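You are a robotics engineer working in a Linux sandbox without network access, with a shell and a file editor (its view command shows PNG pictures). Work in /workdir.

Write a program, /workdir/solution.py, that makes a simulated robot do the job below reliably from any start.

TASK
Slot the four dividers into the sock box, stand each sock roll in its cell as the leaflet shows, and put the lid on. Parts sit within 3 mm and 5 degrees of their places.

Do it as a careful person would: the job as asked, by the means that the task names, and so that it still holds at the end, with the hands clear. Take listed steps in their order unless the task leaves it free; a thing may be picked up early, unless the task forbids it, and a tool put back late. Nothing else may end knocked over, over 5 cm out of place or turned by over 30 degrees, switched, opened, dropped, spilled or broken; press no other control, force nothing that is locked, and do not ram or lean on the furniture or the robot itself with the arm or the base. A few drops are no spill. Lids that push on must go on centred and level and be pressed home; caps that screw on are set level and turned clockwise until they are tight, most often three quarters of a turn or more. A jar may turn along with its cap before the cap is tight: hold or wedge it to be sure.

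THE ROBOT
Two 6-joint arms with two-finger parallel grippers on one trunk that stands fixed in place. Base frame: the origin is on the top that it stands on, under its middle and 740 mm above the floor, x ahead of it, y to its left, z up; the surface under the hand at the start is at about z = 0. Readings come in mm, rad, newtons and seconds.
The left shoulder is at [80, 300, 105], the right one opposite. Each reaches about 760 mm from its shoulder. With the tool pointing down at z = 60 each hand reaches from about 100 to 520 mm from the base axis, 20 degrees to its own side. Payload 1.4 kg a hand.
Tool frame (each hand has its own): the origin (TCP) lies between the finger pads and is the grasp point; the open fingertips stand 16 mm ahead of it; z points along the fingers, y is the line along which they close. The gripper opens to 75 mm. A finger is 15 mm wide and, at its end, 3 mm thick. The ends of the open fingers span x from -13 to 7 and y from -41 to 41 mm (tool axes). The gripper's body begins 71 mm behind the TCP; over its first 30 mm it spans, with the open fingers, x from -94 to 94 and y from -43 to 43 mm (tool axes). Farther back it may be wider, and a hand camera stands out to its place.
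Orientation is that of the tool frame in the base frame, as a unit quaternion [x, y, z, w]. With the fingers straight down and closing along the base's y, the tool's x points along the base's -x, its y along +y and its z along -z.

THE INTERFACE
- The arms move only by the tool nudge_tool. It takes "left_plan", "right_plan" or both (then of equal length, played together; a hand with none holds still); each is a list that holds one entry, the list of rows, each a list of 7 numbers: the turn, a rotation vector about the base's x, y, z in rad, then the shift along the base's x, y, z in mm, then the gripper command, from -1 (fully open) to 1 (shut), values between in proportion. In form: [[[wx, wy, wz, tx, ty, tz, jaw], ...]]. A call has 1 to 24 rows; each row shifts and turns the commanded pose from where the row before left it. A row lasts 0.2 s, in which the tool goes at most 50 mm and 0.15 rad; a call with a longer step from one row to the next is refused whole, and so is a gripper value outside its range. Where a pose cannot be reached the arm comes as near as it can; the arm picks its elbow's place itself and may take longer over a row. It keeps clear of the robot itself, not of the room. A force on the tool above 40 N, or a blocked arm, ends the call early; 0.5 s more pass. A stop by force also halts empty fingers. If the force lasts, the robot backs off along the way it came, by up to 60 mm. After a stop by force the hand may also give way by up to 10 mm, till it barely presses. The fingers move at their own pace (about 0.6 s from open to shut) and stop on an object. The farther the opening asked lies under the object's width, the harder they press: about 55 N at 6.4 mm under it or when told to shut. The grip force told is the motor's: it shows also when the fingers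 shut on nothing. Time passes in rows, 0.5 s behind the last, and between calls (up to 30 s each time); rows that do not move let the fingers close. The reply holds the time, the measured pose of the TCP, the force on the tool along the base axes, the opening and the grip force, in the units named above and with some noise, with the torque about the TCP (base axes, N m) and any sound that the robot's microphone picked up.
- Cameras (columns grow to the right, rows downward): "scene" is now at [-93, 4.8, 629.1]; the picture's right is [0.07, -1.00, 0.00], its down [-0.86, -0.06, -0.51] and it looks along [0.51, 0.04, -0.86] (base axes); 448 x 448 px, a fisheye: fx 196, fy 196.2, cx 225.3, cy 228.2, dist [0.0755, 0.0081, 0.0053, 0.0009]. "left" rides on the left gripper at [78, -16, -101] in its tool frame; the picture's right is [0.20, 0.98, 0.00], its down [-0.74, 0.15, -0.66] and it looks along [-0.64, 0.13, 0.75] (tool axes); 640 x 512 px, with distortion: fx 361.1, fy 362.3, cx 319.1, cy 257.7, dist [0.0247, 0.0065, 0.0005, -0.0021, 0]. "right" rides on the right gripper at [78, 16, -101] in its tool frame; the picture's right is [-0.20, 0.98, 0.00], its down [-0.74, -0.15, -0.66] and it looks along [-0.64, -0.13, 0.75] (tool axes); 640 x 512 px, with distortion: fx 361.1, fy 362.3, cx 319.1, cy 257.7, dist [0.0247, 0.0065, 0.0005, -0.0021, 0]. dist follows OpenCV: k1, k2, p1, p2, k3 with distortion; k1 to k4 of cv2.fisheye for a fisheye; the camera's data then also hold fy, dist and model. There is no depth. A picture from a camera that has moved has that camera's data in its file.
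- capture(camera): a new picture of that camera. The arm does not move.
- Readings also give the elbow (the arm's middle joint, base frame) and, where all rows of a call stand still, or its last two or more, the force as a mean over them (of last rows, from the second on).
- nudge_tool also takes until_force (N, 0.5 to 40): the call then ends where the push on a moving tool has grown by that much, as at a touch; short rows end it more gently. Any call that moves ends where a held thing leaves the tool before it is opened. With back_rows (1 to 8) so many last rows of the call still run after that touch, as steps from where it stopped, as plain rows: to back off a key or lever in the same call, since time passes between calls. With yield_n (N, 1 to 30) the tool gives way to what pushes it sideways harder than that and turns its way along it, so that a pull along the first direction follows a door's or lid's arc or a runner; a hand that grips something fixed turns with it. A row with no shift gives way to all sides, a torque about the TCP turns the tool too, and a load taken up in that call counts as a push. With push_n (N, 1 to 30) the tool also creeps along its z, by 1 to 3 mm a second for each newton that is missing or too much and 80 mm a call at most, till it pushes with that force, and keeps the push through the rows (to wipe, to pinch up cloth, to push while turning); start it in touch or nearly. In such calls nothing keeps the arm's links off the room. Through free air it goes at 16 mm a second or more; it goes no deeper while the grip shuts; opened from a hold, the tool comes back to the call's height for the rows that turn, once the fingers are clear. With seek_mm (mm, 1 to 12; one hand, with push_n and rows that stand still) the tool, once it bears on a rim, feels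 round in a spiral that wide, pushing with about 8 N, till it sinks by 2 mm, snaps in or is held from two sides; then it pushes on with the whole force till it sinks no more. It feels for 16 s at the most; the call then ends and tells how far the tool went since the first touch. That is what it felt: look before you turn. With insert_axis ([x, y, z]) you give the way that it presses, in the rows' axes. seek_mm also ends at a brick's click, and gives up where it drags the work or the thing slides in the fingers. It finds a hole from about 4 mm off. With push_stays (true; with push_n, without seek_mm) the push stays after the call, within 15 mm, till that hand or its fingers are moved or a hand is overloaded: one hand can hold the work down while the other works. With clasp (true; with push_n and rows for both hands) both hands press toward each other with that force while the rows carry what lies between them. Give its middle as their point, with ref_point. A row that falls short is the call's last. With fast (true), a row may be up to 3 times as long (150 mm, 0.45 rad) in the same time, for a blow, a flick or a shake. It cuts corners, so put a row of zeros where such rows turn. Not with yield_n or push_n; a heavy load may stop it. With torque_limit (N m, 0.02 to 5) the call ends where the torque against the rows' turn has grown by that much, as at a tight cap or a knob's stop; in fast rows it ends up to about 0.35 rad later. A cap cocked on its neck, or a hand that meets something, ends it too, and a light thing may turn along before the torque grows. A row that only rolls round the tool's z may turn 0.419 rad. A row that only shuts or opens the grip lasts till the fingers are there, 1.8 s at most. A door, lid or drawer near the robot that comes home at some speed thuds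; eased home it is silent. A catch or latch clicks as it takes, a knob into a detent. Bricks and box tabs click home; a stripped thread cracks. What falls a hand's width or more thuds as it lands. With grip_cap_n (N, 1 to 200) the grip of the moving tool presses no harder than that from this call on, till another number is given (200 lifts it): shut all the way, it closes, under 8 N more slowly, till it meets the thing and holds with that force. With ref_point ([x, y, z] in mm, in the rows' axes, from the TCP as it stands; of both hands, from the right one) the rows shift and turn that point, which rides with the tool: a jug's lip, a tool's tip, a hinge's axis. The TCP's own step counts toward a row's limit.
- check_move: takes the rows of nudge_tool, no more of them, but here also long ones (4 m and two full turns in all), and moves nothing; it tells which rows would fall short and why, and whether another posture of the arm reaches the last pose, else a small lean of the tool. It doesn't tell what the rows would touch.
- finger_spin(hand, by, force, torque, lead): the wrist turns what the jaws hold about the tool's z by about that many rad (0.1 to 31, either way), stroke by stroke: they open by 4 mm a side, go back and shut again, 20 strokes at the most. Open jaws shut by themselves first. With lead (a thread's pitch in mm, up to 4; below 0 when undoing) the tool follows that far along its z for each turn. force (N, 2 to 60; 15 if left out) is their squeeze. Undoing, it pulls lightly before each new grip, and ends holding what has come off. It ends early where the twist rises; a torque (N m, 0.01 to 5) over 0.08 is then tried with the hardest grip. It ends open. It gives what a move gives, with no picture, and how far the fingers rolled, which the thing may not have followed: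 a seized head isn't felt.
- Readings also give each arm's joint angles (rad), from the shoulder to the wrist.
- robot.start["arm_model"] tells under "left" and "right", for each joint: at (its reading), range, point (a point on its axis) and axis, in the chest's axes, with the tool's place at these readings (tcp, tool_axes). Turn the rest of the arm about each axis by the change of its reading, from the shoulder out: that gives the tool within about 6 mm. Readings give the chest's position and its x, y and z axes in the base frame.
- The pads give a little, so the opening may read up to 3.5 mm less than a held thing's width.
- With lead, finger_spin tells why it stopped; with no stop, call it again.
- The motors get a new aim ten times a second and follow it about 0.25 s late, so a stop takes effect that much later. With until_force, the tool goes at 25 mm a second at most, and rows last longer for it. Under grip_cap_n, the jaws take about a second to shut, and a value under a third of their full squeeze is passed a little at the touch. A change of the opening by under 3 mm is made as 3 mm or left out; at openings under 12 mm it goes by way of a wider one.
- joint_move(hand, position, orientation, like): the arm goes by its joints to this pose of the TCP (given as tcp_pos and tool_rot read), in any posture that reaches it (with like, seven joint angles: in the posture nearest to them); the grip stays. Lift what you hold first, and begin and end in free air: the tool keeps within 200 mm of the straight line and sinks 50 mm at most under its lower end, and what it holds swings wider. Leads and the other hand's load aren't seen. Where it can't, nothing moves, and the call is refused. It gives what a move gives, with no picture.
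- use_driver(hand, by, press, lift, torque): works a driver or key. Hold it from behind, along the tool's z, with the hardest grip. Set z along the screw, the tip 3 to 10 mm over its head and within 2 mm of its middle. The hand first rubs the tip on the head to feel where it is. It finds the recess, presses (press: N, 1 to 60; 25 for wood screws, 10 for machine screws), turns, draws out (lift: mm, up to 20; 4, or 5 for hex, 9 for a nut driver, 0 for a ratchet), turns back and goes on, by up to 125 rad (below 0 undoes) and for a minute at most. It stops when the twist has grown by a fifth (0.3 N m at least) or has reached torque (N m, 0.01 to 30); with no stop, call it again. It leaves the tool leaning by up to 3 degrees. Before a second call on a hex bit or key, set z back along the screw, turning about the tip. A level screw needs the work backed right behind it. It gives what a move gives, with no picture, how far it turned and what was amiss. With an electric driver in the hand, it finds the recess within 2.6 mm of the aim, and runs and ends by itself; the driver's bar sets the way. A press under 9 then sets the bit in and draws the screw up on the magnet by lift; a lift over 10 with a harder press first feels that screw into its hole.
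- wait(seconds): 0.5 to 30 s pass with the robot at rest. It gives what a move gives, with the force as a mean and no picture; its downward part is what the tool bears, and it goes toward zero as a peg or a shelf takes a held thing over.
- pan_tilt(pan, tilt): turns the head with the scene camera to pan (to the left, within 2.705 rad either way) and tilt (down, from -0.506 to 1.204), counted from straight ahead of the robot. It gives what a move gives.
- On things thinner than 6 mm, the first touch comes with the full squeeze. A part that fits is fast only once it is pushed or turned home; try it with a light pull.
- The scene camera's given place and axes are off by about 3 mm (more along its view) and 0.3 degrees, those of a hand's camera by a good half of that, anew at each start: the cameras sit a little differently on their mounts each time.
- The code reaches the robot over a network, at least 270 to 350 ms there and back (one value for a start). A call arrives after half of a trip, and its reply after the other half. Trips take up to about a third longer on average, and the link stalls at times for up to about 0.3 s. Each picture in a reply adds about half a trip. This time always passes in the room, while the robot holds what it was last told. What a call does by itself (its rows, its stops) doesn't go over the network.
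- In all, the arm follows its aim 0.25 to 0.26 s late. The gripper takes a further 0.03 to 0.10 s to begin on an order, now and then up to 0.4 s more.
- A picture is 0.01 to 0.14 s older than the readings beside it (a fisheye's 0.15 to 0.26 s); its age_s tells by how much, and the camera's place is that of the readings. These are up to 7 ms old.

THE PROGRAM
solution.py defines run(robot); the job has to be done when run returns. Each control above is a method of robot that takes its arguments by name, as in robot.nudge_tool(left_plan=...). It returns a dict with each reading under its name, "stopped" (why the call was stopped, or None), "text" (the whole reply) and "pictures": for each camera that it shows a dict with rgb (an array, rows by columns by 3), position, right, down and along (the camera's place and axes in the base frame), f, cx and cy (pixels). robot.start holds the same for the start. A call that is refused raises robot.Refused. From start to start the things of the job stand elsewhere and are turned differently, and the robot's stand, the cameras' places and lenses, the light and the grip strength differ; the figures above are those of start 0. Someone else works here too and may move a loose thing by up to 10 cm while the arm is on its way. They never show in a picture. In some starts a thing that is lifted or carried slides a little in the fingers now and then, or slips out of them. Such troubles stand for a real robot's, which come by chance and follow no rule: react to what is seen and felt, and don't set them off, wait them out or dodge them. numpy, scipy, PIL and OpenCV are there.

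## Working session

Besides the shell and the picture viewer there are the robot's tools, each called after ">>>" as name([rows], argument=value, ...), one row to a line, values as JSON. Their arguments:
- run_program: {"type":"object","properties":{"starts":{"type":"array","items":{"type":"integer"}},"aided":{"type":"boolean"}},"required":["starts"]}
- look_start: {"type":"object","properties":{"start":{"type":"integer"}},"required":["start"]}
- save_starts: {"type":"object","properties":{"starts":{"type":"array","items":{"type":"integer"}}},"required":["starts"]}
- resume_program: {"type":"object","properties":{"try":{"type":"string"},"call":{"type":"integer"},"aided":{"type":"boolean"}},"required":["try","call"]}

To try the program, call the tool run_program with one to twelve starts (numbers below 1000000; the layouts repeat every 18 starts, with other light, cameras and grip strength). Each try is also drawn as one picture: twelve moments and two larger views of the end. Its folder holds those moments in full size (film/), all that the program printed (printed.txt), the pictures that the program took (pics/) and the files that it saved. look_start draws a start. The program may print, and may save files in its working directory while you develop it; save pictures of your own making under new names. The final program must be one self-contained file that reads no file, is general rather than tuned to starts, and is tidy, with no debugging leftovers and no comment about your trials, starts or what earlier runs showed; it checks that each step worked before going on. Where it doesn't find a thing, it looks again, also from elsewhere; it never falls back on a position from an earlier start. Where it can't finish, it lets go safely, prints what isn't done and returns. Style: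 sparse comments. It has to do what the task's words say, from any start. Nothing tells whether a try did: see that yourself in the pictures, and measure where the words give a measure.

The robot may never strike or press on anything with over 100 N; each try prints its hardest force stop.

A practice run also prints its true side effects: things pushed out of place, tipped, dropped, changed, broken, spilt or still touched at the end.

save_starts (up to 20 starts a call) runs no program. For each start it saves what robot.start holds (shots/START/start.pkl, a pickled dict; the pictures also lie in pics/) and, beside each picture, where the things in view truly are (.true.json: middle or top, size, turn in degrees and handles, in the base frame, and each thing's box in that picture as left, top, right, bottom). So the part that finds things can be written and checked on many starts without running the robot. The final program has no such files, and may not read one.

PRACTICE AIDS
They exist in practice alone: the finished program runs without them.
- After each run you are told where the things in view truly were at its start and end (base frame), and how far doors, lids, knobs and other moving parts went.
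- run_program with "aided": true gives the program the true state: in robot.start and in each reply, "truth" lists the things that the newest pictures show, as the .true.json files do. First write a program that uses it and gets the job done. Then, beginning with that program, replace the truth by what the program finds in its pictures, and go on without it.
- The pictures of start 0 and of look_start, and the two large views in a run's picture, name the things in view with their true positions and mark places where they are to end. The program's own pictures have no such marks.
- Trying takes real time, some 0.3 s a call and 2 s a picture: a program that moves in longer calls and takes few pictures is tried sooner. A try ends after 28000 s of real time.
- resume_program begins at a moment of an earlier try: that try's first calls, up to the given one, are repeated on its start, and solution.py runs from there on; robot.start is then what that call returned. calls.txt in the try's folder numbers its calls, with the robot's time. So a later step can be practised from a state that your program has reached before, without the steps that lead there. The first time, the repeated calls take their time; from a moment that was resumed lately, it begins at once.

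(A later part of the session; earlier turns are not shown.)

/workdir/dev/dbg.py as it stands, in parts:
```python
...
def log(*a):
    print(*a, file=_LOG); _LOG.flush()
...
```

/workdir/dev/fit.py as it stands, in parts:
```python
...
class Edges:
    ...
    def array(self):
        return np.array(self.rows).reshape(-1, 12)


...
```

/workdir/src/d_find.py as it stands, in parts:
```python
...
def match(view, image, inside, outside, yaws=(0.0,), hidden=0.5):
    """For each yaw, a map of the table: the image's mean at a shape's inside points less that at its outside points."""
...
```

View /tmp/m.png

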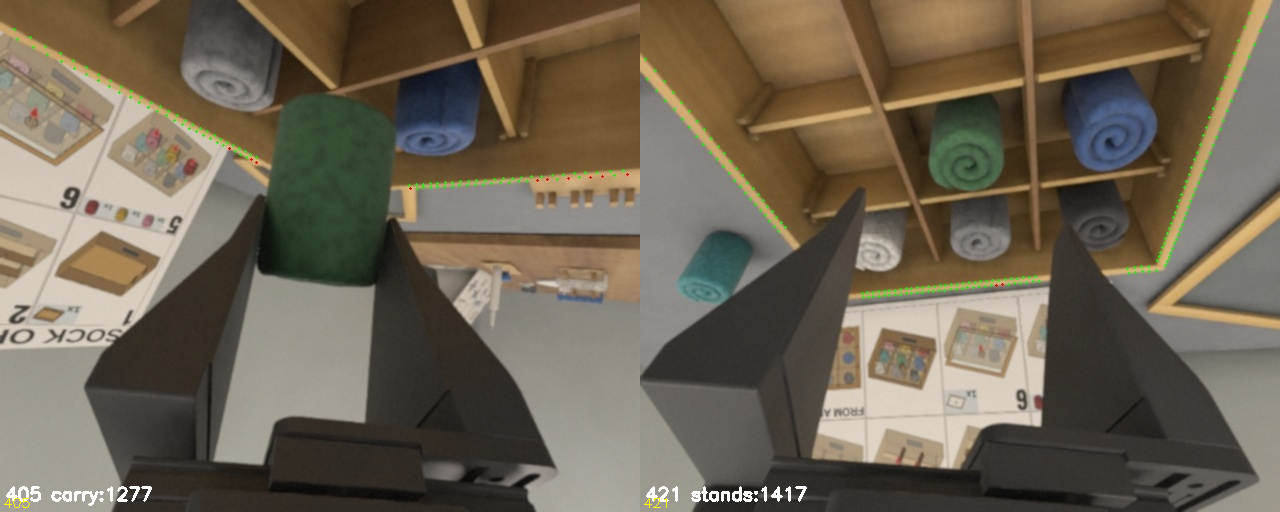

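```bash
cd /workdir && cat > dev/t83.py <<'E'
import re,glob,numpy as np,collections
G=collections.defaultdict(list)
for d in sorted(glob.glob('runs/03[046]_*')+glob.glob('runs/025_*')):
    last=None
    for l in open(d+'/log.txt'):
        m=re.match(r'\s+choose left (\w+) roll .* cost (\d+) .*lean (\d+)\) t',l)
        if m: last=(m.group(1),int(m.group(2)),int(m.group(3)))
        m=re.match(r'CHECK \d+ (\w+) roll (\w+) \[(.*?)\]',l)
        if m and last and last[0]==m.group(1):
            G[last[2]].append((last[1],np.linalg.norm(np.array(m.group(3).split(),float)))); last=None
for k in sorted(G):
    A=np.array(G[k]); print(k,len(A),'cost',np.percentile(A[:,0],[10,50,90,100]),'err',np.percentile(A[:,1],[50,90,100]).round(1),'redo %.2f'%(A[:,1]>1.6).mean())
E
python3 dev/t83.py; awk '/step 0/{f=1} /step 2/{f=0} f' runs/036_start82/log.txt | grep -v "glide\|settle" | cut -c1-170 | head -70
```

```text
0 14 cost [36.2 44.  48.  48. ] err [1.1 2.  2.4] redo 0.21
5 18 cost [28.7 36.5 43.1 51. ] err [0.9 2.2 2.6] redo 0.28
10 28 cost [24.7 27.  37.3 42. ] err [0.9 1.6 2.5] redo 0.11
15 60 cost [26.9 29.5 42.6 72. ] err [1.3 2.3 2.7] redo 0.35
20 50 cost [39.  47.  49.1 62. ] err [1.1 2.5 4. ] redo 0.30
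25 15 cost [34.4 43.  53.  58. ] err [2.  3.3 4.8] redo 0.60
30 27 cost [40.  41.  44.4 50. ] err [1.7 2.3 3.7] redo 0.56
35 48 cost [39.  40.  42.3 49. ] err [1.7 3.4 4.1] redo 0.58
40 12 cost [40.1 57.5 69.8 74. ] err [2.7 4.5 4.6] redo 0.83
45 3 cost [62.8 66.  69.2 70. ] err [3.4 3.9 4. ] redo 1.00
CHECKPOINT call 15 step 0 cpu 6
 17 left  find_dividers:1319             box ok hits  34 share 0.94 strain  1.3 moved [ 1.6 -1.1 -0.2] tcp [227.1 431.9 185.5] w 74.9 rolls 3
 19 left  find_dividers:1319             box -- hits   0 share 0.00 strain  0.0 moved [-0.2  0.3  0. ] tcp [296.7 482.8 185.6] w 74.9 rolls 3
 21 left  find_dividers:1319             box -- hits  22 share 0.65 strain  0.2 moved [-0.1  0.1  0. ] tcp [356.1 450.7 177.2] w 74.9 rolls 3
     choose left long divider [331.9 602.7   0. ] cost 32 [-71.   0.  39.] (yaw 96 lean 0) (yaw -90 lean 0) t 0.2
     choose left long divider [299.  590.3   8. ] cost 31 [-71.   0.  39.] (yaw 90 lean 0) (yaw -90 lean 0) t 0.2
     choose left long divider [299.  590.3   8. ] cost 31 [-71.   0.  39.] (yaw 90 lean 0) (yaw -90 lean 0) t 0.2
 23 left  take:1217                      box -- hits   0 share 0.00 strain  0.0 moved [-0.   0.1  0. ] tcp [297.8 494.2 107.4] w 50.0 rolls 3
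     fit take:1217: hits 157 share 0.95 strain 1.3 d [-0.3  0.2  0.5 -0.   1.3  1. ] sd [0.2 0.3 0.  0.5 0.3 2. ]
 34 left  slot:1351                      box ok hits 120 share 0.80 strain  0.7 moved [-0.3  1.   0.4] tcp [319.9 423.2 134.7] w 3.2 rolls 3
     fit slot:1351: hits 55 share 1.00 strain 0.2 d [-0.   0.4 -0.   0.2  0.1 -1.3] sd [0.1 0.2 0.1 0.2 0.3 1.7]
 36 left  slot:1354                      box ok hits 149 share 0.87 strain  0.4 moved [ 0.2 -0.1  0.2] tcp [345.1 349.5 136.5] w 3.2 rolls 3
     fit slot:1354: hits 52 share 0.95 strain 0.2 d [-0.1  0.   0.1 -0.   0.2 -0.1] sd [0.2 0.2 0.2 0.3 0.4 1.9]
     sink slot:1358 left 76.2 F [ 2.5 -1.3  1.2]
 44 left  slot:1365                      box ok hits  99 share 0.78 strain  1.9 moved [-0.7 -1.3 -0.3] tcp [362.4 350.5 106.7] w 3.2 rolls 3
     sink slot:1366 left 1.8 F [ 2.5 -0.4  2.2]
     sink slot:1367 left -15.8 F [-0.5 -0.7  2.3]
     sink slot:1367 left -1.5 F [ 1.3 -1.7 22.6]
 68 left  slotted:1373                   box ok hits 170 share 1.00 strain  0.2 moved [ 0.3  0.6 -0. ] tcp [325.  271.7 180.4] w 74.9 rolls 3
     fit slotted:1374: hits 165 share 0.98 strain 0.1 d [ 0.  -0.   0.   0.  -0.   0.9] sd [0.1 0.2 0.1 0.3 0.3 0.5]
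CHECK 68 long divider True [-0.   0.   0.9] [ 0. -0.  0.]
CHECKPOINT call 68 step 1 cpu 11
     choose left long divider [331.9 602.7   0. ] cost 32 [-71.   0.  39.] (yaw 96 lean 0) (yaw -90 lean 0) t 0.2
     choose left long divider [331.9 602.7   0. ] cost 32 [-71.   0.  39.] (yaw 96 lean 0) (yaw -90 lean 0) t 0.2
 70 left  take:1217                      box -- hits   0 share 0.00 strain  0.0 moved [ 0.2 -0.1 -0. ] tcp [341.2 507.8  99.4] w 50.0 rolls 3
     fit take:1217: hits 159 share 0.94 strain 1.3 d [-0.3  0.3  0.6 -0.9  1.2  1.1] sd [0.3 0.3 0.  0.5 0.3 2. ]
 83 left  slot:1351                      box ok hits 169 share 0.89 strain  1.2 moved [-0.6  0.7 -0.1] tcp [274.4 434.2 134.2] w 3.2 rolls 3
     fit slot:1351: hits 56 share 1.00 strain 0.2 d [ 0.   0.5 -0.  -0.2 -0.1 -1.5] sd [0.1 0.2 0.1 0.2 0.3 1.7]
 85 left  slot:1354                      box ok hits 170 share 0.93 strain  0.3 moved [ 0.3 -0.2  0.1] tcp [308.7 348.8 135.3] w 3.2 rolls 3
     fit slot:1354: hits 34 share 0.65 strain 5.0 d [-0.1 -3.7 -0.   6.1  0.2  4.8] sd [0.2 0.4 0.2 0.4 0.5 2.1]
 88 left  slot:1351                      box ok hits 161 share 0.89 strain  3.9 moved [ 0.8 -1.5 -0.2] tcp [274.2 434.7 135.5] w 3.2 rolls 3
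     fit slot:1351: hits 56 share 0.98 strain 4.8 d [ 0.   3.6 -0.  -6.2 -0.2 -5. ] sd [0.1 0.3 0.1 0.3 0.3 1.8]
 90 left  slot:1354                      box ok hits 179 share 0.94 strain  2.5 moved [-0.1  1.7  0.2] tcp [307.7 351.4 135.6] w 3.2 rolls 3
     fit slot:1354: hits 39 share 0.75 strain 5.0 d [-0.2 -3.6 -0.1  6.   0.   4.8] sd [0.2 0.4 0.2 0.4 0.4 2.1]
 93 left  slot:1351                      box ok hits 153 share 0.85 strain  3.1 moved [ 0.5 -1.5 -0.1] tcp [275.2 435.3 135.9] w 3.2 rolls 3
     fit slot:1351: hits 56 share 0.98 strain 5.0 d [ 0.1  3.6  0.  -6.2 -0.1 -4.9] sd [0.1 0.3 0.1 0.3 0.3 1.8]
 95 left  slot:1354                      box ok hits 175 share 0.92 strain  1.8 moved [-0.1  1.4  0.1] tcp [307.3 351.2 136.4] w 3.2 rolls 3
     fit slot:1354: hits 44 share 0.83 strain 4.7 d [-0.1 -3.5 -0.1  5.9  0.   4.4] sd [0.2 0.4 0.2 0.3 0.4 2.1]
 98 left  slot:1351                      box ok hits 170 share 0.94 strain  2.4 moved [ 0.4 -1.1 -0.1] tcp [274.8 435.5 135.6] w 3.2 rolls 3
     fit slot:1351: hits 56 share 0.98 strain 4.8 d [ 0.1  3.5  0.1 -6.2 -0.  -4.6] sd [0.1 0.3 0.1 0.3 0.3 1.8]
100 left  slot:1354                      box ok hits 178 share 0.94 strain  2.0 moved [-0.4  1.4  0.2] tcp [307.2 351.  136.9] w 3.2 rolls 3
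     fit slot:1354: hits 41 share 0.77 strain 4.8 d [-0.1 -3.6 -0.1  6.   0.   4.7] sd [0.2 0.4 0.2 0.4 0.4 2.1]
103 left  slot:1351                      box ok hits 163 share 0.90 strain  3.2 moved [ 0.8 -1.5 -0.4] tcp [275.1 436.2 136.6] w 3.2 rolls 3
     fit slot:1351: hits 56 share 0.98 strain 5.1 d [ 0.1  3.6  0.1 -6.3 -0.  -4.6] sd [0.1 0.3 0.1 0.3 0.3 1.8]
105 left  slot:1354                      box ok hits 183 share 0.95 strain  2.1 moved [0.2 1.5 0.1] tcp [307.8 351.3 137.5] w 3.2 rolls 3
     fit slot:1354: hits 41 share 0.77 strain 4.7 d [-0.1 -3.5 -0.1  6.   0.1  4.7] sd [0.2 0.4 0.2 0.3 0.4 2.1]
108 left  slot:1351                      box ok hits 158 share 0.87 strain  3.9 moved [ 0.5 -1.5 -0.1] tcp [273.8 435.6 137.4] w 3.2 rolls 3
     fit slot:1351: hits 56 share 0.98 strain 4.6 d [ 0.1  3.3  0.  -6.1 -0.1 -4. ] sd [0.2 0.3 0.2 0.3 0.3 1.8]
110 left  slot:1354                      box ok hits 174 share 0.91 strain  1.2 moved [-0.1  1.3  0. ] tcp [307.5 351.1 137.3] w 3.2 rolls 3
     fit slot:1354: hits 40 share 0.75 strain 4.5 d [-0.1 -3.4 -0.1  5.9  0.1  4.5] sd [0.2 0.4 0.2 0.3 0.4 2.1]
113 left  slot:1351                      box ok hits 157 share 0.87 strain  1.7 moved [ 0.4 -0.9  0. ] tcp [274.7 436.5 136.7] w 3.2 rolls 3
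     fit slot:1351: hits 56 share 0.98 strain 5.2 d [ 0.1  3.6  0.1 -6.3 -0.  -4.6] sd [0.1 0.3 0.1 0.3 0.3 1.8]
115 left  slot:1354                      box ok hits 179 share 0.94 strain  2.1 moved [-0.1  1.3 -0. ] tcp [307.7 351.1 137.4] w 3.2 rolls 3
     fit slot:1354: hits 45 share 0.85 strain 5.0 d [-0.1 -3.6 -0.1  6.1  0.   4.8] sd [0.2 0.4 0.2 0.3 0.4 2.1]
TROUBLE 115 Trouble('the long divider does not go into its place') attempt:1541/assemble:1518
126 left  slot:1351                      box -- hits  23 share 0.53 strain  3.4 moved [-0.4 -0.2 -0.1] tcp [211.5  89.4 135.5] w 3.2 rolls 3
     fit slot:1351: hits 55 share 0.96 strain 3.9 d [ 0.   3.2 -0.  -5.8 -0.1 -4.4] sd [0.2 0.3 0.2 0.3 0.3 1.8]
128 left  slot:1354                      box ok hits 170 share 0.90 strain  1.0 moved [-0.  -0.8 -0. ] tcp [308.5 349.7 139. ] w 3.2 rolls 3
     fit slot:1354: hits 40 share 0.75 strain 3.8 d [-0.1 -3.1 -0.   5.7  0.   3.9] sd [0.2 0.4 0.2 0.3 0.4 2.1]
131 left  slot:1351                      box -- hits  24 share 0.55 strain  1.9 moved [0.6 0.3 0. ] tcp [212.3  88.9 138. ] w 3.2 rolls 3
     fit slot:1351: hits 55 share 0.96 strain 3.9 d [ 0.   3.2  0.  -5.8 -0.  -4.2] sd [0.2 0.3 0.2 0.3 0.3 1.8]
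133 left  slot:1354                      box ok hits 164 share 0.88 strain  0.6 moved [-0.  -0.5  0.2] tcp [308.4 349.2 138.9] w 3.2 rolls 3
     fit slot:1354: hits 40 share 0.75 strain 3.9 d [-0.1 -3.2 -0.   5.7  0.1  4. ] sd [0.2 0.4 0.2 0.3 0.4 2.1]
136 left  slot:1351                      box ok hits  52 share 0.70 strain  2.0 moved [-0.6 -0.4  0.2] tcp [245.2 119.4 138.7] w 3.2 rolls 3
     fit slot:1351: hits 56 share 0.98 strain 4.5 d [ 0.   3.4  0.1 -6.1  0.1 -4.5] sd [0.2 0.3 0.2 0.3 0.3 1.8]
138 left  slot:1354                      box ok hits 178 share 0.93 strain  1.2 moved [ 0.  -0.1 -0. ] tcp [308.6 350.5 140.1] w 3.2 rolls 3
     fit slot:1354: hits 35 share 0.66 strain 4.2 d [-0.1 -3.3 -0.   5.9  0.1  4. ] sd [0.2 0.4 0.2 0.3 0.5 2.1]
141 left  slot:1351                      box ok hits  41 share 1.00 strain  0.1 moved [-0.2  0.3  0.1] tcp [ 86.7 556.8 135.7] w 3.2 rolls 3
     fit slot:1351: hits 56 share 0.98 strain 4.5 d [ 0.1  3.3  0.1 -6.1 -0.1 -3.4] sd [0.2 0.3 0.2 0.3 0.3 1.9]
143 left  slot:1354                      box ok hits 169 share 0.89 strain  0.8 moved [-0.1  0.9  0.1] tcp [308.5 350.1 139.1] w 3.2 rolls 3
```

```bash
cd /workdir && ls && wc -l src/* && cat src/f_job.py
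```

```text
__pycache__
dev
mk.sh
old
pics
runs
shots
solution.py
src
start0
  167 src/a_geom.py
  333 src/b_arm.py
  148 src/c_view.py
  255 src/d_find.py
   70 src/e_things.py
  584 src/f_job.py
   14 src/z_run.py
 1571 total


# ---------------------------------------------------------------- the job

SLOTS = [(Divider, 'long', upright([s * PITCH[0] / 2, 0, FLOOR], np.pi / 2)) for s in (1, -1)]
SLOTS += [(Divider, 'short', upright([0, s * PITCH[1] / 2, FLOOR])) for s in (-1, 1)]
CELLS = [frame(p) for p in level(grid([1, 0, -1], [1, 0, -1]) * PITCH, FLOOR)]
COVER = (Lid, 'box', frame(Z * (RIM - LID_PLUG)))
GROUND = level(MAP, 0)


class NoView(Trouble):
    """The arm cannot get its camera there."""


class Job:
    def __init__(self, robot):
        self.robot, self.rng, self.setbacks = robot, np.random.default_rng(0), 0
        self.left, self.right = self.arms = [Arm(robot, name, np.array([0, 0, 105.0])) for name in ('left', 'right')]
        self.box = self.sheet = self.plan = None
        self.parts, self.fixtures, self.samples, self.box_lost = [], [], {}, True

    # ---- the room

    def loose(self, kind):
        return [part for part in self.parts if isinstance(part, kind) and part.seat is None]

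    def seated(self, place):
        return next((part for part in self.parts if part.seat is not None and np.allclose(part.seat[:3, 3], place[:3, 3])), None)

    def replace(self, old, new=()):
        self.parts = [part for part in self.parts if part not in old] + list(new)

    def other(self, arm):
        return self.right if arm is self.left else self.left

    def solids(self, arm, but=None):
        solids = MAST + self.other(arm).body() + self.fixtures + ([] if self.box is None else border(self.box, WALL, RIM))
        return solids + [solid for part in self.parts if part not in (but, arm.held) for solid in part.solids()]

    def vary(self, n):
        """Costs that lead to other choices after a setback."""
        return self.rng.random(n) * 8 * self.setbacks

    def park(self, arm):
        if np.abs(arm.q[0] + 125 * DEG) > 0.1:
            for raised in arm.raised[[2, 4]] if self.sheet is None else arm.raised[[4]]:
                arm.travel(np.r_[-125 * DEG, raised[1:]], self.solids(arm))

    def travel(self, arm, q):
        self.park(self.other(arm))
        arm.travel(q, self.solids(arm))

    def survey(self):
        """Looks over the table with the arms out of the way."""
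        for pan, tilt in np.roll([(0.3, 1.0), (0.6, 0.9), (0.0, 1.1)], -(self.setbacks // 2), 0).tolist():
            for arm in self.arms:
                self.park(arm)
            self.robot.pan_tilt(pan=pan, tilt=tilt)
            view = View(self.robot.capture(camera='scene')['pictures']['scene'])
            colour = np.median(view.sample(view.rgb, grid(np.arange(60, 260, 8), np.arange(-200, 150, 8), [0]))[0], 0)
            view.balance(colour)
            view.cover(MAST + self.left.body() + self.right.body())
            if self.box_lost and (T := find_box(view)) is not None:
                self.set_box(T)
            if self.box is None:
                continue
            view.cover([block(self.box, BOX, RIM)])
            if self.sheet is None and (T := find_sheet(view, self.box)) is not None:
                wall = self.box @ frame(X * (apply(inv(self.box) @ T, Z * SHEET[1])[0] + 545))
                self.sheet, self.fixtures = T, [Solid(T @ frame([20, 0, SHEET[1] / 2]), [20, *SHEET / 2]), Solid(wall, [500, 3000, 3000])]
            if not self.seated(COVER[2]) and (T := find_lid(view)) is not None:
                self.replace(self.loose(Lid), [Lid('box', T)])
            lids = [part.solids()[0] for part in self.parts if isinstance(part, Lid)]
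            if self.sheet is not None and lids:
                break
        else:
            raise Trouble('box, lid or leaflet not found')
        wood = [block(self.box, BOX, RIM), *lids]
        limit = apply(inv(self.box), GROUND)[..., 0] < (inv(self.box) @ self.sheet)[0, 3] + 100
        self.top = table_top(view, limit, np.min([solid.gap(GROUND) for solid in [*wood, post([0, 0], 70, 1)]], 0) < 40)
        view.cover(lids + [Solid(self.sheet @ frame(Z * SHEET[1] / 2), [0, *SHEET / 2])])
        far = np.linalg.norm(MAP - self.box[:2, 3], axis=2) / 2000
        self.rack = GROUND[self.top][(rack_hints(view) - far)[self.top].argmax()]
        self.hints = roll_hints(view) - far
        self.unseen = self.top & (apply(inv(self.sheet), GROUND)[..., 0] < -20) & (wood[0].gap(GROUND + Z * 5) > 20)
        for roll in self.loose(Roll):
            self.unseen &= np.linalg.norm(GROUND - roll.T[:3, 3], axis=2) > 45
        for arm in self.arms:
            self.samples.setdefault(arm.name, [colour])

    def set_box(self, T):
        if self.box is not None:
            T = T @ upright([0, 0, 0], np.pi * (T[:3, 0] @ self.box[:3, 0] < 0))
            for arm in self.arms:
                arm.forget(T, flat(1.5, 7))
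            for part in self.parts:
                if part.seat is not None:
                    part.T = T @ inv(self.box) @ part.T
        self.box, self.box_lost = T, False

    # ---- the hands' cameras

    def look(self, arm, need_box=False):
        """Takes a picture, and from it what it shows of the box and the rolls."""
        samples, held = self.samples[arm.name], arm.held
        view = arm.look(self.robot.capture(camera=arm.name)['pictures'][arm.name], np.median(samples, 0))
        view.bare = view.free.copy()
        view.cover(MAST + self.other(arm).body() + arm.stand)
        if held:
            held.T = arm.pose() @ arm.hold
            view.cover(border(held.T, LID_BAR, LID_TOP) + held.solids()[1:] if isinstance(held, Lid) else held.solids(), 10)
        P = GROUND[::3, ::3][self.top[::3, ::3]]
        P = P[(block(self.box, BOX, RIM).gap(P + Z) > 60) & (np.linalg.norm(P - view.T[:3, 3], axis=1) < 450)]
        colour, free = view.sample(view.rgb, P)
        grey = free & (np.abs(view.sample(view.tone, P)[0]) < [0.8, 0.2, 0.2]).all(1)
        if grey.sum() > 20 and not isinstance(held, Lid):
            samples += list(colour[grey][::8])
            view.balance(np.median(samples, 0))
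        if held or not self.seated(COVER[2]):
            if not arm.fix(view, box_edges, self.box).good and need_box:
                self.box_lost = True
                raise Trouble('the box is not where it was')
        if not held:
            self.note_rolls(view)
        return view

    def note_rolls(self, view):
        free, view.free = view.free, view.bare.copy()
        view.cover([block(self.box @ frame(Z * ROLL_H), BOX, RIM - ROLL_H), Solid(self.sheet @ frame(Z * 185), [0, SHEET[0] / 2, 115]), MAST[0]])
        others = [block(self.box, BOX, RIM), block(self.sheet @ frame(R=rot(-Y * SHEET_LEAN)) @ frame(X * 200), [200, SHEET[0] / 2], 10)]
        view.cover([lid.solids()[1] for lid in self.loose(Lid)], 4)
        eye, seen = view.T[:3, 3], []
        for p, score, tone in spirals(view, frame(level(eye + unit(view.T[:3, 2] * [1, 1, 0]) * 120, ROLL_H)), 280):
            if min(tone_gap(tone, name) for name in SOCKS) < 4 and min(solid.gap(level(p, 5)) for solid in others) > ROLL_R / 2:
                near = [roll for roll in self.loose(Roll) if np.linalg.norm((roll.T[:3, 3] - p)[:2]) < 40]
                if any(roll in seen for roll in near):
                    continue
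                roll = near[0] if near else Roll(None, None)
                roll.T, roll.tones, roll.score = frame(level(p, 0)), (*roll.tones, tone), max(score, roll.score)
                self.replace(near, [roll])
                seen.append(roll)
        sight = cv2.erode(view.free & free, np.ones((75, 75)), borderValue=0)

        def plain(P, reach):
            return view.sample(sight, level(P, ROLL_H))[0] * (np.linalg.norm(level(P, ROLL_H) - eye, axis=-1) < reach) > 0

        self.replace([roll for roll in self.loose(Roll) if roll not in seen and plain(roll.T[None, :3, 3], 260)[0]])
        self.unseen &= ~plain(GROUND, 330)
        view.free, view.rolls = free, seen

    def view(self, arm, P, yaw=None, dist=280, angle=26, need_box=False):
        """Looks at a point from about that far, along about that yaw."""
        if yaw is None:
            yaw = np.arctan2(*(P - arm.kin.base)[1::-1])
        options = grid(np.arange(-180, 180, 12), np.arange(0, 46, 5), [0.8, 0.9, 1, 1.12, 1.25])
        options = options[np.argsort(np.abs(options - [0, 10, 1]) @ [1, 0.5, 100] + 10 * self.vary(len(options)))]
        sight = dist * np.array([-np.sin(angle * DEG), 0.1 * arm.side, np.cos(angle * DEG)])
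        self.park(self.other(arm))
        arm.opening = 0.0 if arm.held else 75.0
        for batch in np.array_split(options, 15):
            poses = [tool_at([0, 0, 0], yaw + turn * DEG, lean * DEG) for turn, lean, _ in batch]
            q = arm.solve([shifted(T, P - apply(T, arm.mount[:3, 3] + k * sight)) for T, k in zip(poses, batch[:, 2])])
            good = (arm.kin.margin(q) > 0.06) & (arm.gaps(q, self.solids(arm)) > [18, ROLL_H + 18]).all(1)
            if good.any():
                self.travel(arm, q[good.argmax()])
                return self.look(arm, need_box)
        raise NoView(f'no view for the {arm.name} arm')

    def calibrate(self, arm):
        """Learns where the arm truly is, from several views of the box."""
        if not arm.calibrated:
            P = apply(self.box, [0, 0, RIM])
            P -= unit((P - arm.kin.base) * [1, 1, 0]) * np.clip(np.linalg.norm(P - arm.kin.base) - 480, 0, 100)
            for turn in (-5, 50, -60):
                self.view(arm, P, np.arctan2(*(P - arm.kin.base)[1::-1]) + turn * DEG, need_box=True)
            arm.calibrated = True

    def read_leaflet(self):
        if not self.setbacks:
            self.survey()
        self.calibrate(self.left)
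        for turn, dist in ((0, 300), (15, 340), (-15, 270)):
            self.plan = read_panel(self.view(self.left, apply(self.sheet, PANEL), yaw_of(self.sheet) + turn * DEG, dist, 20), self.sheet)
            if self.plan:
                return
        self.sheet = None
        raise Trouble('cannot read the leaflet')

    # ---- taking and setting down

    def rate(self, arm, poses, lift, solids, width):
        """What each pose of the tool costs, if it is also to rise straight from there."""
        q = arm.solve(poses)
        margin = np.minimum(arm.kin.margin(q), arm.kin.margin(arm.solve([shifted(T, Z * lift) for T in poses])))
        cost, good = np.full(len(q), np.inf), margin > 0.04
        if good.any():
            gap = (arm.gaps(q[good], solids, width) - [0, 5]).min(1)
            cost[good] = np.where(gap > 0.5, 60 * np.exp(-gap / 4) + 40 * np.exp(-margin[good] / 0.12) + 3 * np.abs(q[good, 4:]).sum(1), np.inf)
        return cost

    def choose(self, arm, part, T, final=True):
        """To set a part down at T: the cost, the tool's frame in the part's and the turn of T that suit the arm best."""
        self.park(self.other(arm))
        best, solids, ends = (np.inf, None, None), self.solids(arm, part), part.turned(T)
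        for lean in part.leans:
            if abs(lean) / 2 < best[0]:
                costs, grasps = zip(*part.grasps(lean * DEG, final))
                costs = abs(lean) / 2 + self.vary(len(costs)) + costs + self.rate(arm, [part.T @ G for G in grasps], 15, solids, part.opening)
                pairs = [(k, E) for k in np.argsort(costs)[:max(3, 40 // len(ends))] if costs[k] < best[0] for E in ends]
                if pairs:
                    total = costs[[k for k, _ in pairs]] + self.rate(arm, [E @ grasps[k] for k, E in pairs], part.lift if final else 15, solids, part.width + 9)
                    k, E = pairs[total.argmin()]
                    best = min(best, (total.min(), grasps[k], E), key=lambda b: b[0])
        return best

    def locate(self, part, view):
        if isinstance(part, Roll):
            found = part in view.rolls
        else:
            fit = Fit(view, part.edges, part.T, spread([0.4, 0.4, 2], [8, 8 if isinstance(part, Lid) else 4, 3]), 40)
            if found := fit.hits > 40 and fit.share > 0.65:
                part.T = levelled(fit.T, fit.T[2, 3])
        if not found:
            self.replace([part])
            raise Trouble(f'the {part} is not where it was')

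    def hover(self, arm, part, G):
        """Goes to where the camera sees what the tool would grasp."""
        arm.opening = min(part.opening + 35, 75.0)
        options = [arm.way_up(part.T @ G, 60, back)[-1] for back in (25, 12, 0, -15)]
        self.travel(arm, options[np.minimum(arm.gaps(options, self.solids(arm))[:, 0], 8).argmax()])

    def take(self, arm, part, T, final=True):
        """Grasps a part so that it can be set down at T, and returns T as it has to be turned for that."""
        for _ in range(6):
            cost, G, end = self.choose(arm, part, T, final)
            if final and cost > 70 and self.relay(part, T, cost - 20):
                continue
            if G is None:
                break
            before = part.T
            self.hover(arm, part, G)
            self.locate(part, self.look(arm))
            if np.linalg.norm((part.T - before)[:3, 3]) < 12 and self.rate(arm, [part.T @ G], 15, self.solids(arm, part), part.opening)[0] < np.inf:
                self.grasp(arm, part, G, part.opening)
                return end
        raise Trouble(f'no grasp on the {part}')

    def grasp(self, arm, part, G, opening):
        way = arm.way_up(part.T @ G, 30)
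        arm.grip(opening)
        arm.glide(arm.pose(way[-1]))
        arm.settle(arm.pose(way[-1]), near=1.5, turn=0.012)
        arm.follow(way[-3::-2], 12)
        arm.settle(part.T @ G, near=0.8, turn=0.008)
        arm.grip(0.0)
        if abs(arm.width + 1 - part.width) > 1.5 + part.width / 12:
            arm.grip(opening)
            raise Trouble(f'the {part} is not in the fingers')
        if part.seat is None:
            part.origin, part.taken = part.T, G
        arm.held, arm.hold = part, inv(arm.pose()) @ part.T
        if isinstance(part, Divider):
            arm.hold = twist(untwist(arm.hold @ G) * [0, 1, 0, 1, 0, 1]) @ inv(G)
        else:
            arm.hold[1, 3] -= apply(arm.hold, G[2, 3] * Z)[1]

    def release(self, arm):
        part = arm.held
        part.T = arm.pose() @ arm.hold
        arm.grip(part.width + 9)
        arm.held = None
        arm.rise()

    def lift(self, arm, height=95.0):
        """Goes up. A divider is turned askew as soon as it can be, or it would jam between the walls."""
        if isinstance(arm.held, Divider):
            T = arm.pose() @ arm.hold
            if block(self.box, BOX, 76).gap(T[:3, 3]) < 0:
                for z in np.arange(T[2, 3] + 5, 64, 5):
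                    arm.glide(levelled(T, z) @ inv(arm.hold), 4, 0)
                arm.glide(levelled(T, 70) @ self.askew(arm, T) @ inv(arm.hold), 10, 0)
            arm.glide(shifted(arm.pose(), Z * 15), 10, 0)
        arm.rise(height)
< truncated lines 305-313 >
...     view.free = view.bare
        fit = Fit(view, model, arm.pose() @ arm.hold, A @ C @ A.T, 30)
        return inv(arm.pose()) @ fit.T if fit.share > 0.5 else arm.hold

    def carry(self, arm, end):
        """Sets the held part down, by feel for the height."""
        T = end @ inv(arm.hold)
        if np.linalg.norm((arm.pose() - T)[:2, 3]) > 15:
            self.lift(arm, 92)
            self.travel(arm, arm.way_up(T, 96 - end[2, 3])[-1])
            self.look(arm, arm.held.seat is not None)
        way = arm.way_up(shifted(T, Z * 5), max((arm.pose() - T)[2, 3] - 5, 0))
        arm.follow(way[-2::-1], 15)
        left = arm.sink(T, [2.5, 0, -2.5, -5, -7.5], 1.5)
        arm.settle(shifted(T, Z * (left + 1.5)), arm.hold[:3, 3], 0.6, 0.008, 8)
        self.release(arm)

    def spots(self, part):
        """Free places near a part: for a divider along its own line, for a roll anywhere in good reach."""
        solids = self.solids(self.left, part) + self.left.stand + [block(self.box, BOX, RIM)]
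        if not isinstance(part, Roll):
            spots = [part.T @ frame(X * d) for d in (70, -70)]
            return [T for T in spots if min(solid.gap(apply(T, part.balls[:, :3])).min() for solid in solids) > 15]
        P = GROUND[::6, ::6][self.top[::6, ::6]]
        P = P[np.abs(np.linalg.norm(P - self.left.kin.base, axis=1) - 335) < 85]
        room = np.min([solid.gap(P + Z * 5) for solid in solids + [post(self.rack, 110, 20)]], 0) - ROLL_R
        cost = np.linalg.norm(P - part.T[:3, 3], axis=1) + 20 * np.maximum(45 - room, 0) + 3 * np.maximum(120 - P[:, 0], 0)
        return [frame(p) for p in P[room > 20][np.argsort(cost[room > 20])[:24:4]]]

    def relay(self, part, T, limit):
        """Lets either arm move a part to a spot from which the left one brings it to T, if each costs less than the limit."""
        origin, options = part.T, []
        for spot in self.spots(part):
            part.T = spot
            onward = self.choose(self.left, part, T)[0]
            part.T = origin
            options += [((self.choose(arm, part, spot, False)[0], onward), arm, spot) for arm in self.arms if onward < limit]
        costs, arm, spot = min(options, key=lambda option: sum(option[0]), default=([np.inf], None, None))
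        if max(costs) < limit:
            self.calibrate(arm)
            self.carry(arm, self.take(arm, part, spot, False))
            part.T = levelled(part.T, spot[2, 3])
        return max(costs) < limit

    # ---- dividers

    def find_dividers(self):
        T = upright(self.rack, yaw_of(self.box) + np.pi / 2)
        T = T @ upright([0, 0, 0], np.pi * (T[:3, 0] @ (self.rack - self.left.kin.base) < 0))
        views = []
        for x, y in ((-80, 70), (-30, 0), (-50, -60)):
            with suppress(NoView):
                views.append(self.view(self.left, apply(T, [x, y, TALL]), yaw_of(T), 280, 25))
        found = find_dividers(views, T, lambda P: block(self.box, BOX, RIM).gap(P) > 8)
        self.replace(self.loose(Divider))
        for kind, T in found:
            if sum(part.name == kind for part in self.parts) < 2:
                self.parts.append(Divider(kind, T))

    def pick_divider(self, name, T):
        if self.setbacks or not any(part.name == name for part in self.loose(Divider)):
            self.find_dividers()
        return min((part for part in self.loose(Divider) if part.name == name), key=lambda part: self.choose(self.left, part, T)[0], default=None)

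    def show_end(self, arm, q):
        """Swings the held divider from these joint angles till the camera sees its end against the bare table."""
        options = q + np.outer(sorted(np.arange(-90, 91, 5) * DEG, key=abs), np.eye(6)[0])
        T, end = arm.chain(options)[0], X * np.sign(arm.hold[0, 0]) * (arm.held.half - 10)
        eye, ends = (T @ arm.mount)[:, :3, 3], [(T @ arm.hold @ frame(end + Z * z))[:, :3, 3] for z in (0, TALL)]
        behind = np.array([eye + (P - eye) * (eye[:, 2:] - z) / (eye - P)[:, 2:] for P in ends for z in (5, 40, 75)])
        clear = np.min([solid.gap(behind).min(0) for solid in self.solids(arm) + [block(self.box, BOX, RIM), post(self.rack, 110, 20)]], 0)
        good = (arm.kin.margin(options) > 0.02) & (arm.gaps(options, self.solids(arm))[:, 0] > 12)
        self.travel(arm, options[np.where(good, np.minimum(clear, 12) + self.vary(len(good)), -99).argmax()])

    def slot(self, arm, end):
        """Brings the held divider in askew, turns it into line and lowers it; it is kept in hand if it sticks."""
        def tool(height, turn=frame()):
            return levelled(end, height) @ turn @ inv(arm.hold)

        part, slide = arm.held, spread([0.3, 2, 0.25], [3, 1.5, 2.5])
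        mouth, edges = 55 if part.name == 'long' else 31, divider_edges(part.name, True)
        self.lift(arm, 86)
        askew = self.askew(arm, end)
        self.show_end(arm, arm.solve([tool(96, askew)])[0])
        arm.hold = self.in_hand(arm, edges, slide)
        arm.centre(apply(arm.hold, inv(arm.hold)[:3, 3] * [1, 0, 1])[1])
        self.travel(arm, arm.solve([tool(96, askew)])[0])
        hold = self.in_hand(arm, edges, slide, True)
        if np.linalg.norm(untwist(inv(arm.hold) @ hold)[:3]) > 2.4 * DEG:
            arm.hold = hold
            return
        if arm.sink(tool(0, askew), [90, 85, 80, 75], 4, 0.4) > 79:
            return
        arm.glide(tool(70, askew), 10, 0)
        arm.glide(tool(70), 10, 0)
        if part.astray(arm.pose() @ arm.hold, levelled(end, 70)) > 5:
            return
        arm.glide(tool(mouth + 12), 8, 0)
        self.look(arm, need_box=True)
        arm.sink(tool(mouth), [9, 6.5, 4, 2], 4, 0.4)
        if arm.sink(tool(mouth), [0, -2, -4, -7, -11, -16], 4) < -12 and arm.sink(tool(FLOOR), np.arange(mouth - 27, -16, -5), 6) < 6:
            self.release(arm)

    def slotted(self, arm, part):
        T = self.box @ part.seat
        across = T[:3, 1] * np.sign(T[:3, 1] @ (T[:3, 3] - arm.kin.base))
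        view = self.view(arm, apply(T, Z * TALL), np.arctan2(*across[1::-1]), 250, 22, need_box=True)
        fit = Fit(view, divider_edges(part.name, True, TALL), T, spread([0.1, 2, 0.1], [0.3, 0.3, 5]), 25)
        if fit.share < 0.55:
            raise Trouble(f'the {part} is not seen in its slot')
        part.T = fit.T
        return part.astray(fit.T, T) < 4

    # ---- rolls

    def name_rolls(self):
        """Names the loose rolls by their tones, and returns the names that are left over."""
        rolls, names = self.loose(Roll), [name for name in SOCKS if not any(part.seat is not None and part.name == name for part in self.parts)]
        cost = np.array([tone_gap(np.median(roll.tones, 0) + 0.1 * X, name) for roll in rolls for name in names]).reshape(len(rolls), len(names))
        for roll in rolls:
            roll.name = None
        for i, j in zip(*linear_sum_assignment(np.minimum(cost, 5) ** 2)):
            rolls[i].name = names[j] if cost[i, j] < 4 and cost[i, j] < cost[i].min() + 1.2 else None
        return set(names) - {roll.name for roll in rolls}

    def find_rolls(self):
        """Looks at the likeliest places till every roll has been seen clearly."""
        far, arm = np.linalg.norm(GROUND - self.left.kin.base, axis=2) > 620, self.left
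        far |= (MAP < [70 if self.setbacks % 2 == 0 else 400, 0]).all(-1)
        for _ in range(40):
            missing, unsure = self.name_rolls(), [roll for roll in self.loose(Roll) if roll.score < 0.33]
            if missing and self.unseen.any():
                k, unsure = np.where(self.unseen, self.hints + 0.2 * (far == (arm is self.right)), -9).argmax(), []
            elif unsure:
                k = np.linalg.norm(GROUND - unsure[0].T[:3, 3], axis=2).argmin()
            else:
                return
            P, arm = GROUND.reshape(-1, 3)[k], self.arms[int(far.flat[k])]
            self.unseen &= np.linalg.norm(GROUND - P, axis=2) > 40
            self.calibrate(arm)
            with suppress(NoView):
                self.view(arm, P + Z * ROLL_H, dist=240, angle=27)
            self.replace([roll for roll in unsure[:1] if roll.score < 0.33])

    def pick_roll(self, name, T):
        self.find_rolls()
        return next((roll for roll in self.loose(Roll) if roll.name == name), None)

    def stands(self, arm, roll):
        T = self.box @ roll.seat
        view = self.view(arm, apply(self.box, roll.seat[:3, 3] * [0.7, 0.7, 0] + Z * (FLOOR + ROLL_H)), dist=230, need_box=True)
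        found = spirals(view, shifted(T, Z * ROLL_H), 25)
        if not found:
            raise Trouble(f'the {roll} is not seen in its cell')
        roll.T = frame(found[0][0] - Z * ROLL_H, T[:3, :3])
        if not roll.checked:
            arm.centre(0.4 * np.clip((roll.T - T)[:3, 3] @ (T @ roll.taken)[:3, 1], -2, 2))
        return np.linalg.norm((roll.T - T)[:3, 3]) < (2.1 if roll.checked else 1.6)

    # ---- lid

    def pick_lid(self, name, T):
        for lid in self.loose(Lid):
            for _ in range(4):
                self.locate(lid, self.view(self.left, apply(lid.T, Z * LID_TOP), dist=330, angle=25))
                if self.choose(self.left, lid, T)[1] is not None:
                    break
                self.drag(self.left, lid)
            return lid

    def drag(self, arm, lid):
        """Pulls the lid nearer, with the shut fingers hooked behind a corner of its frame."""
        def tool(p, twirl):
            out = (p - arm.kin.base) * [1, 1, 0]
            lean = np.clip(np.linalg.norm(out) - 430, 0, 225) / 4.5 * DEG
            return tool_at(p, np.arctan2(out[1], out[0]), lean) @ upright(-Z * (16 + 4 * lean), twirl)

        pulls, solids = [], self.solids(arm, lid)
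        for corner in apply(lid.T, level(grid([1, -1], [1, -1]) * (BOX - LID_BAR - 3), LID_TOP)):
            ahead = unit((corner - lid.T[:3, 3]) * [1, 1, 0])
            for heading, length in grid(np.arange(-60, 61, 10) * DEG, np.arange(30, 151, 20)):
                b = corner + length * rot(Z * heading) @ ahead
                T = upright(b, heading - 2 * np.arctan(np.tan(heading / 2) * np.exp(-length / 290))) @ frame(-corner) @ lid.T
                if min(solid.gap(apply(T, lid.balls[:, :3])).min() for solid in solids + [post(self.rack, 65, 20)]) > 15:
                    pulls.append((max(np.linalg.norm(T[:3, 3] - arm.kin.base), 600) + length / 10, corner - 14 * ahead, b, T))
        for _, a, b, T in sorted(pulls, key=lambda pull: pull[0]):
            for twirl in np.array([0, 45, -45, 90, -90]) * DEG:
                q = arm.solve([tool(p, twirl) for p in np.linspace(a, b, 9)])
                if arm.kin.margin(q).min() > 0.06 and arm.gaps(q, solids + lid.solids()[1:], 0.0)[:, 0].min() > 10:
                    way = arm.way_up(tool(a + Z * 12, twirl), 70)
                    self.travel(arm, way[-1])
                    arm.grip(0.0)
                    arm.follow(way[-2::-1], 15)
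                    arm.settle(arm.pose(way[0]), near=1.5, turn=0.012)
                    depth = arm.sink(tool(a, twirl), np.arange(10, -18, -2), 3) - 4
                    for p in np.linspace(a, b, 17)[1:]:
                        arm.glide(tool(p + Z * depth, twirl), 4, 0)
                    lid.T = T
                    return arm.rise()
        raise Trouble('the lid is out of reach')

    def cover(self, arm, end):
        """Lowers the held lid centred and level, and presses it home."""
        def tool(height):
            return shifted(end, Z * height) @ inv(arm.hold)

        arm.rise(100)
        self.travel(arm, arm.solve([tool(35)])[0])
        arm.hold = self.in_hand(arm, lid_edges, spread(2, [1, 1, 2]))
        arm.glide(tool(30), 10)
        self.look(arm, need_box=True)
        arm.glide(tool(14), 8)
        arm.hold = self.in_hand(arm, lid_edges, spread(1.5, 1))
        arm.settle(tool(9), arm.hold[:3, 3], 0.5, 0.004, 8)
        arm.sink(tool(0), [7, 5.5, 4, 2.5, 1], 7)
        for d in [*ring(3, 0, 6), X * 3]:
            arm.glide(shifted(tool(0), d), 3, 0)
        left = arm.sink(tool(0), np.arange(-1, -14, -2), 7)
        arm.glide(tool(left), 3, 0)
        self.release(arm)

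    def covers(self, arm, lid):
        T = self.box @ lid.seat
        fit = Fit(self.view(arm, apply(T, Z * LID_TOP)), lid_edges, T, spread(2, 6), 45)
        if fit.share < 0.65:
            raise Trouble('the lid is not seen on the box')
        lid.T = fit.T
        off = untwist(inv(T) @ fit.T)
        return np.linalg.norm(off[:3]) < 0.9 * DEG and np.linalg.norm(off[3:5]) < 2.5 and off[5] < 0.8

    # ---- steps and setbacks

    def assemble(self, kind, name, place):
        """Brings a part to its place in the box, and sets it anew till it is seen to sit there."""
        pick, put, sits = {Divider: (self.pick_divider, self.slot, self.slotted), Roll: (self.pick_roll, self.carry, self.stands),
                           Lid: (self.pick_lid, self.cover, self.covers)}[kind]
        arm, part = self.left, self.seated(place)
        self.calibrate(arm)
        if not part:
            if not (part := pick(name, self.box @ place)):
                raise Trouble(f'the {kind(name, place)} was not found')
            part.seat = inv(self.box) @ self.take(arm, part, self.box @ place)
        for _ in range(7):
            if arm.held:
                put(arm, self.box @ part.seat)
            if not arm.held:
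                if sits(arm, part):
                    part.checked = True
                    return
                self.hover(arm, part, part.taken)
                self.grasp(arm, part, part.taken, min(part.opening, 58.0))
        raise Trouble(f'the {part} does not go into its place')

    def recover(self, arm, keep):
        """Lifts the hand. What it holds is put back, unless it is on its way to the box and is to be kept."""
        arm.read(self.robot.wait(seconds=1))
        part = arm.held
        if arm.dropped():
            self.replace([part])
            arm.held = None
        self.lift(arm)
        if arm.held and (part.seat is None or not keep):
            part.seat = None
            self.carry(arm, part.origin)

    def attempt(self, step, *args):
        """Tries a step, after each setback with a new look over the table; tells whether it worked."""
        for setbacks in range(6):
            self.setbacks = setbacks
            try:
                if setbacks:
                    for arm in self.arms:
                        self.recover(arm, setbacks < 3)
                    self.survey()
                step(*args)
                return True
            except Exception as trouble:
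                self.complain(trouble)
        return False

    def complain(self, trouble):
        print(f'Setback: {trouble}')

    def withdraw(self, arm):
        with suppress(Exception):
            self.recover(arm, False)
        with suppress(Exception):
            if arm.held:
                arm.sink(arm.pose(), np.arange(-4, -240, -4), 3)
                self.release(arm)
            self.park(arm)
```

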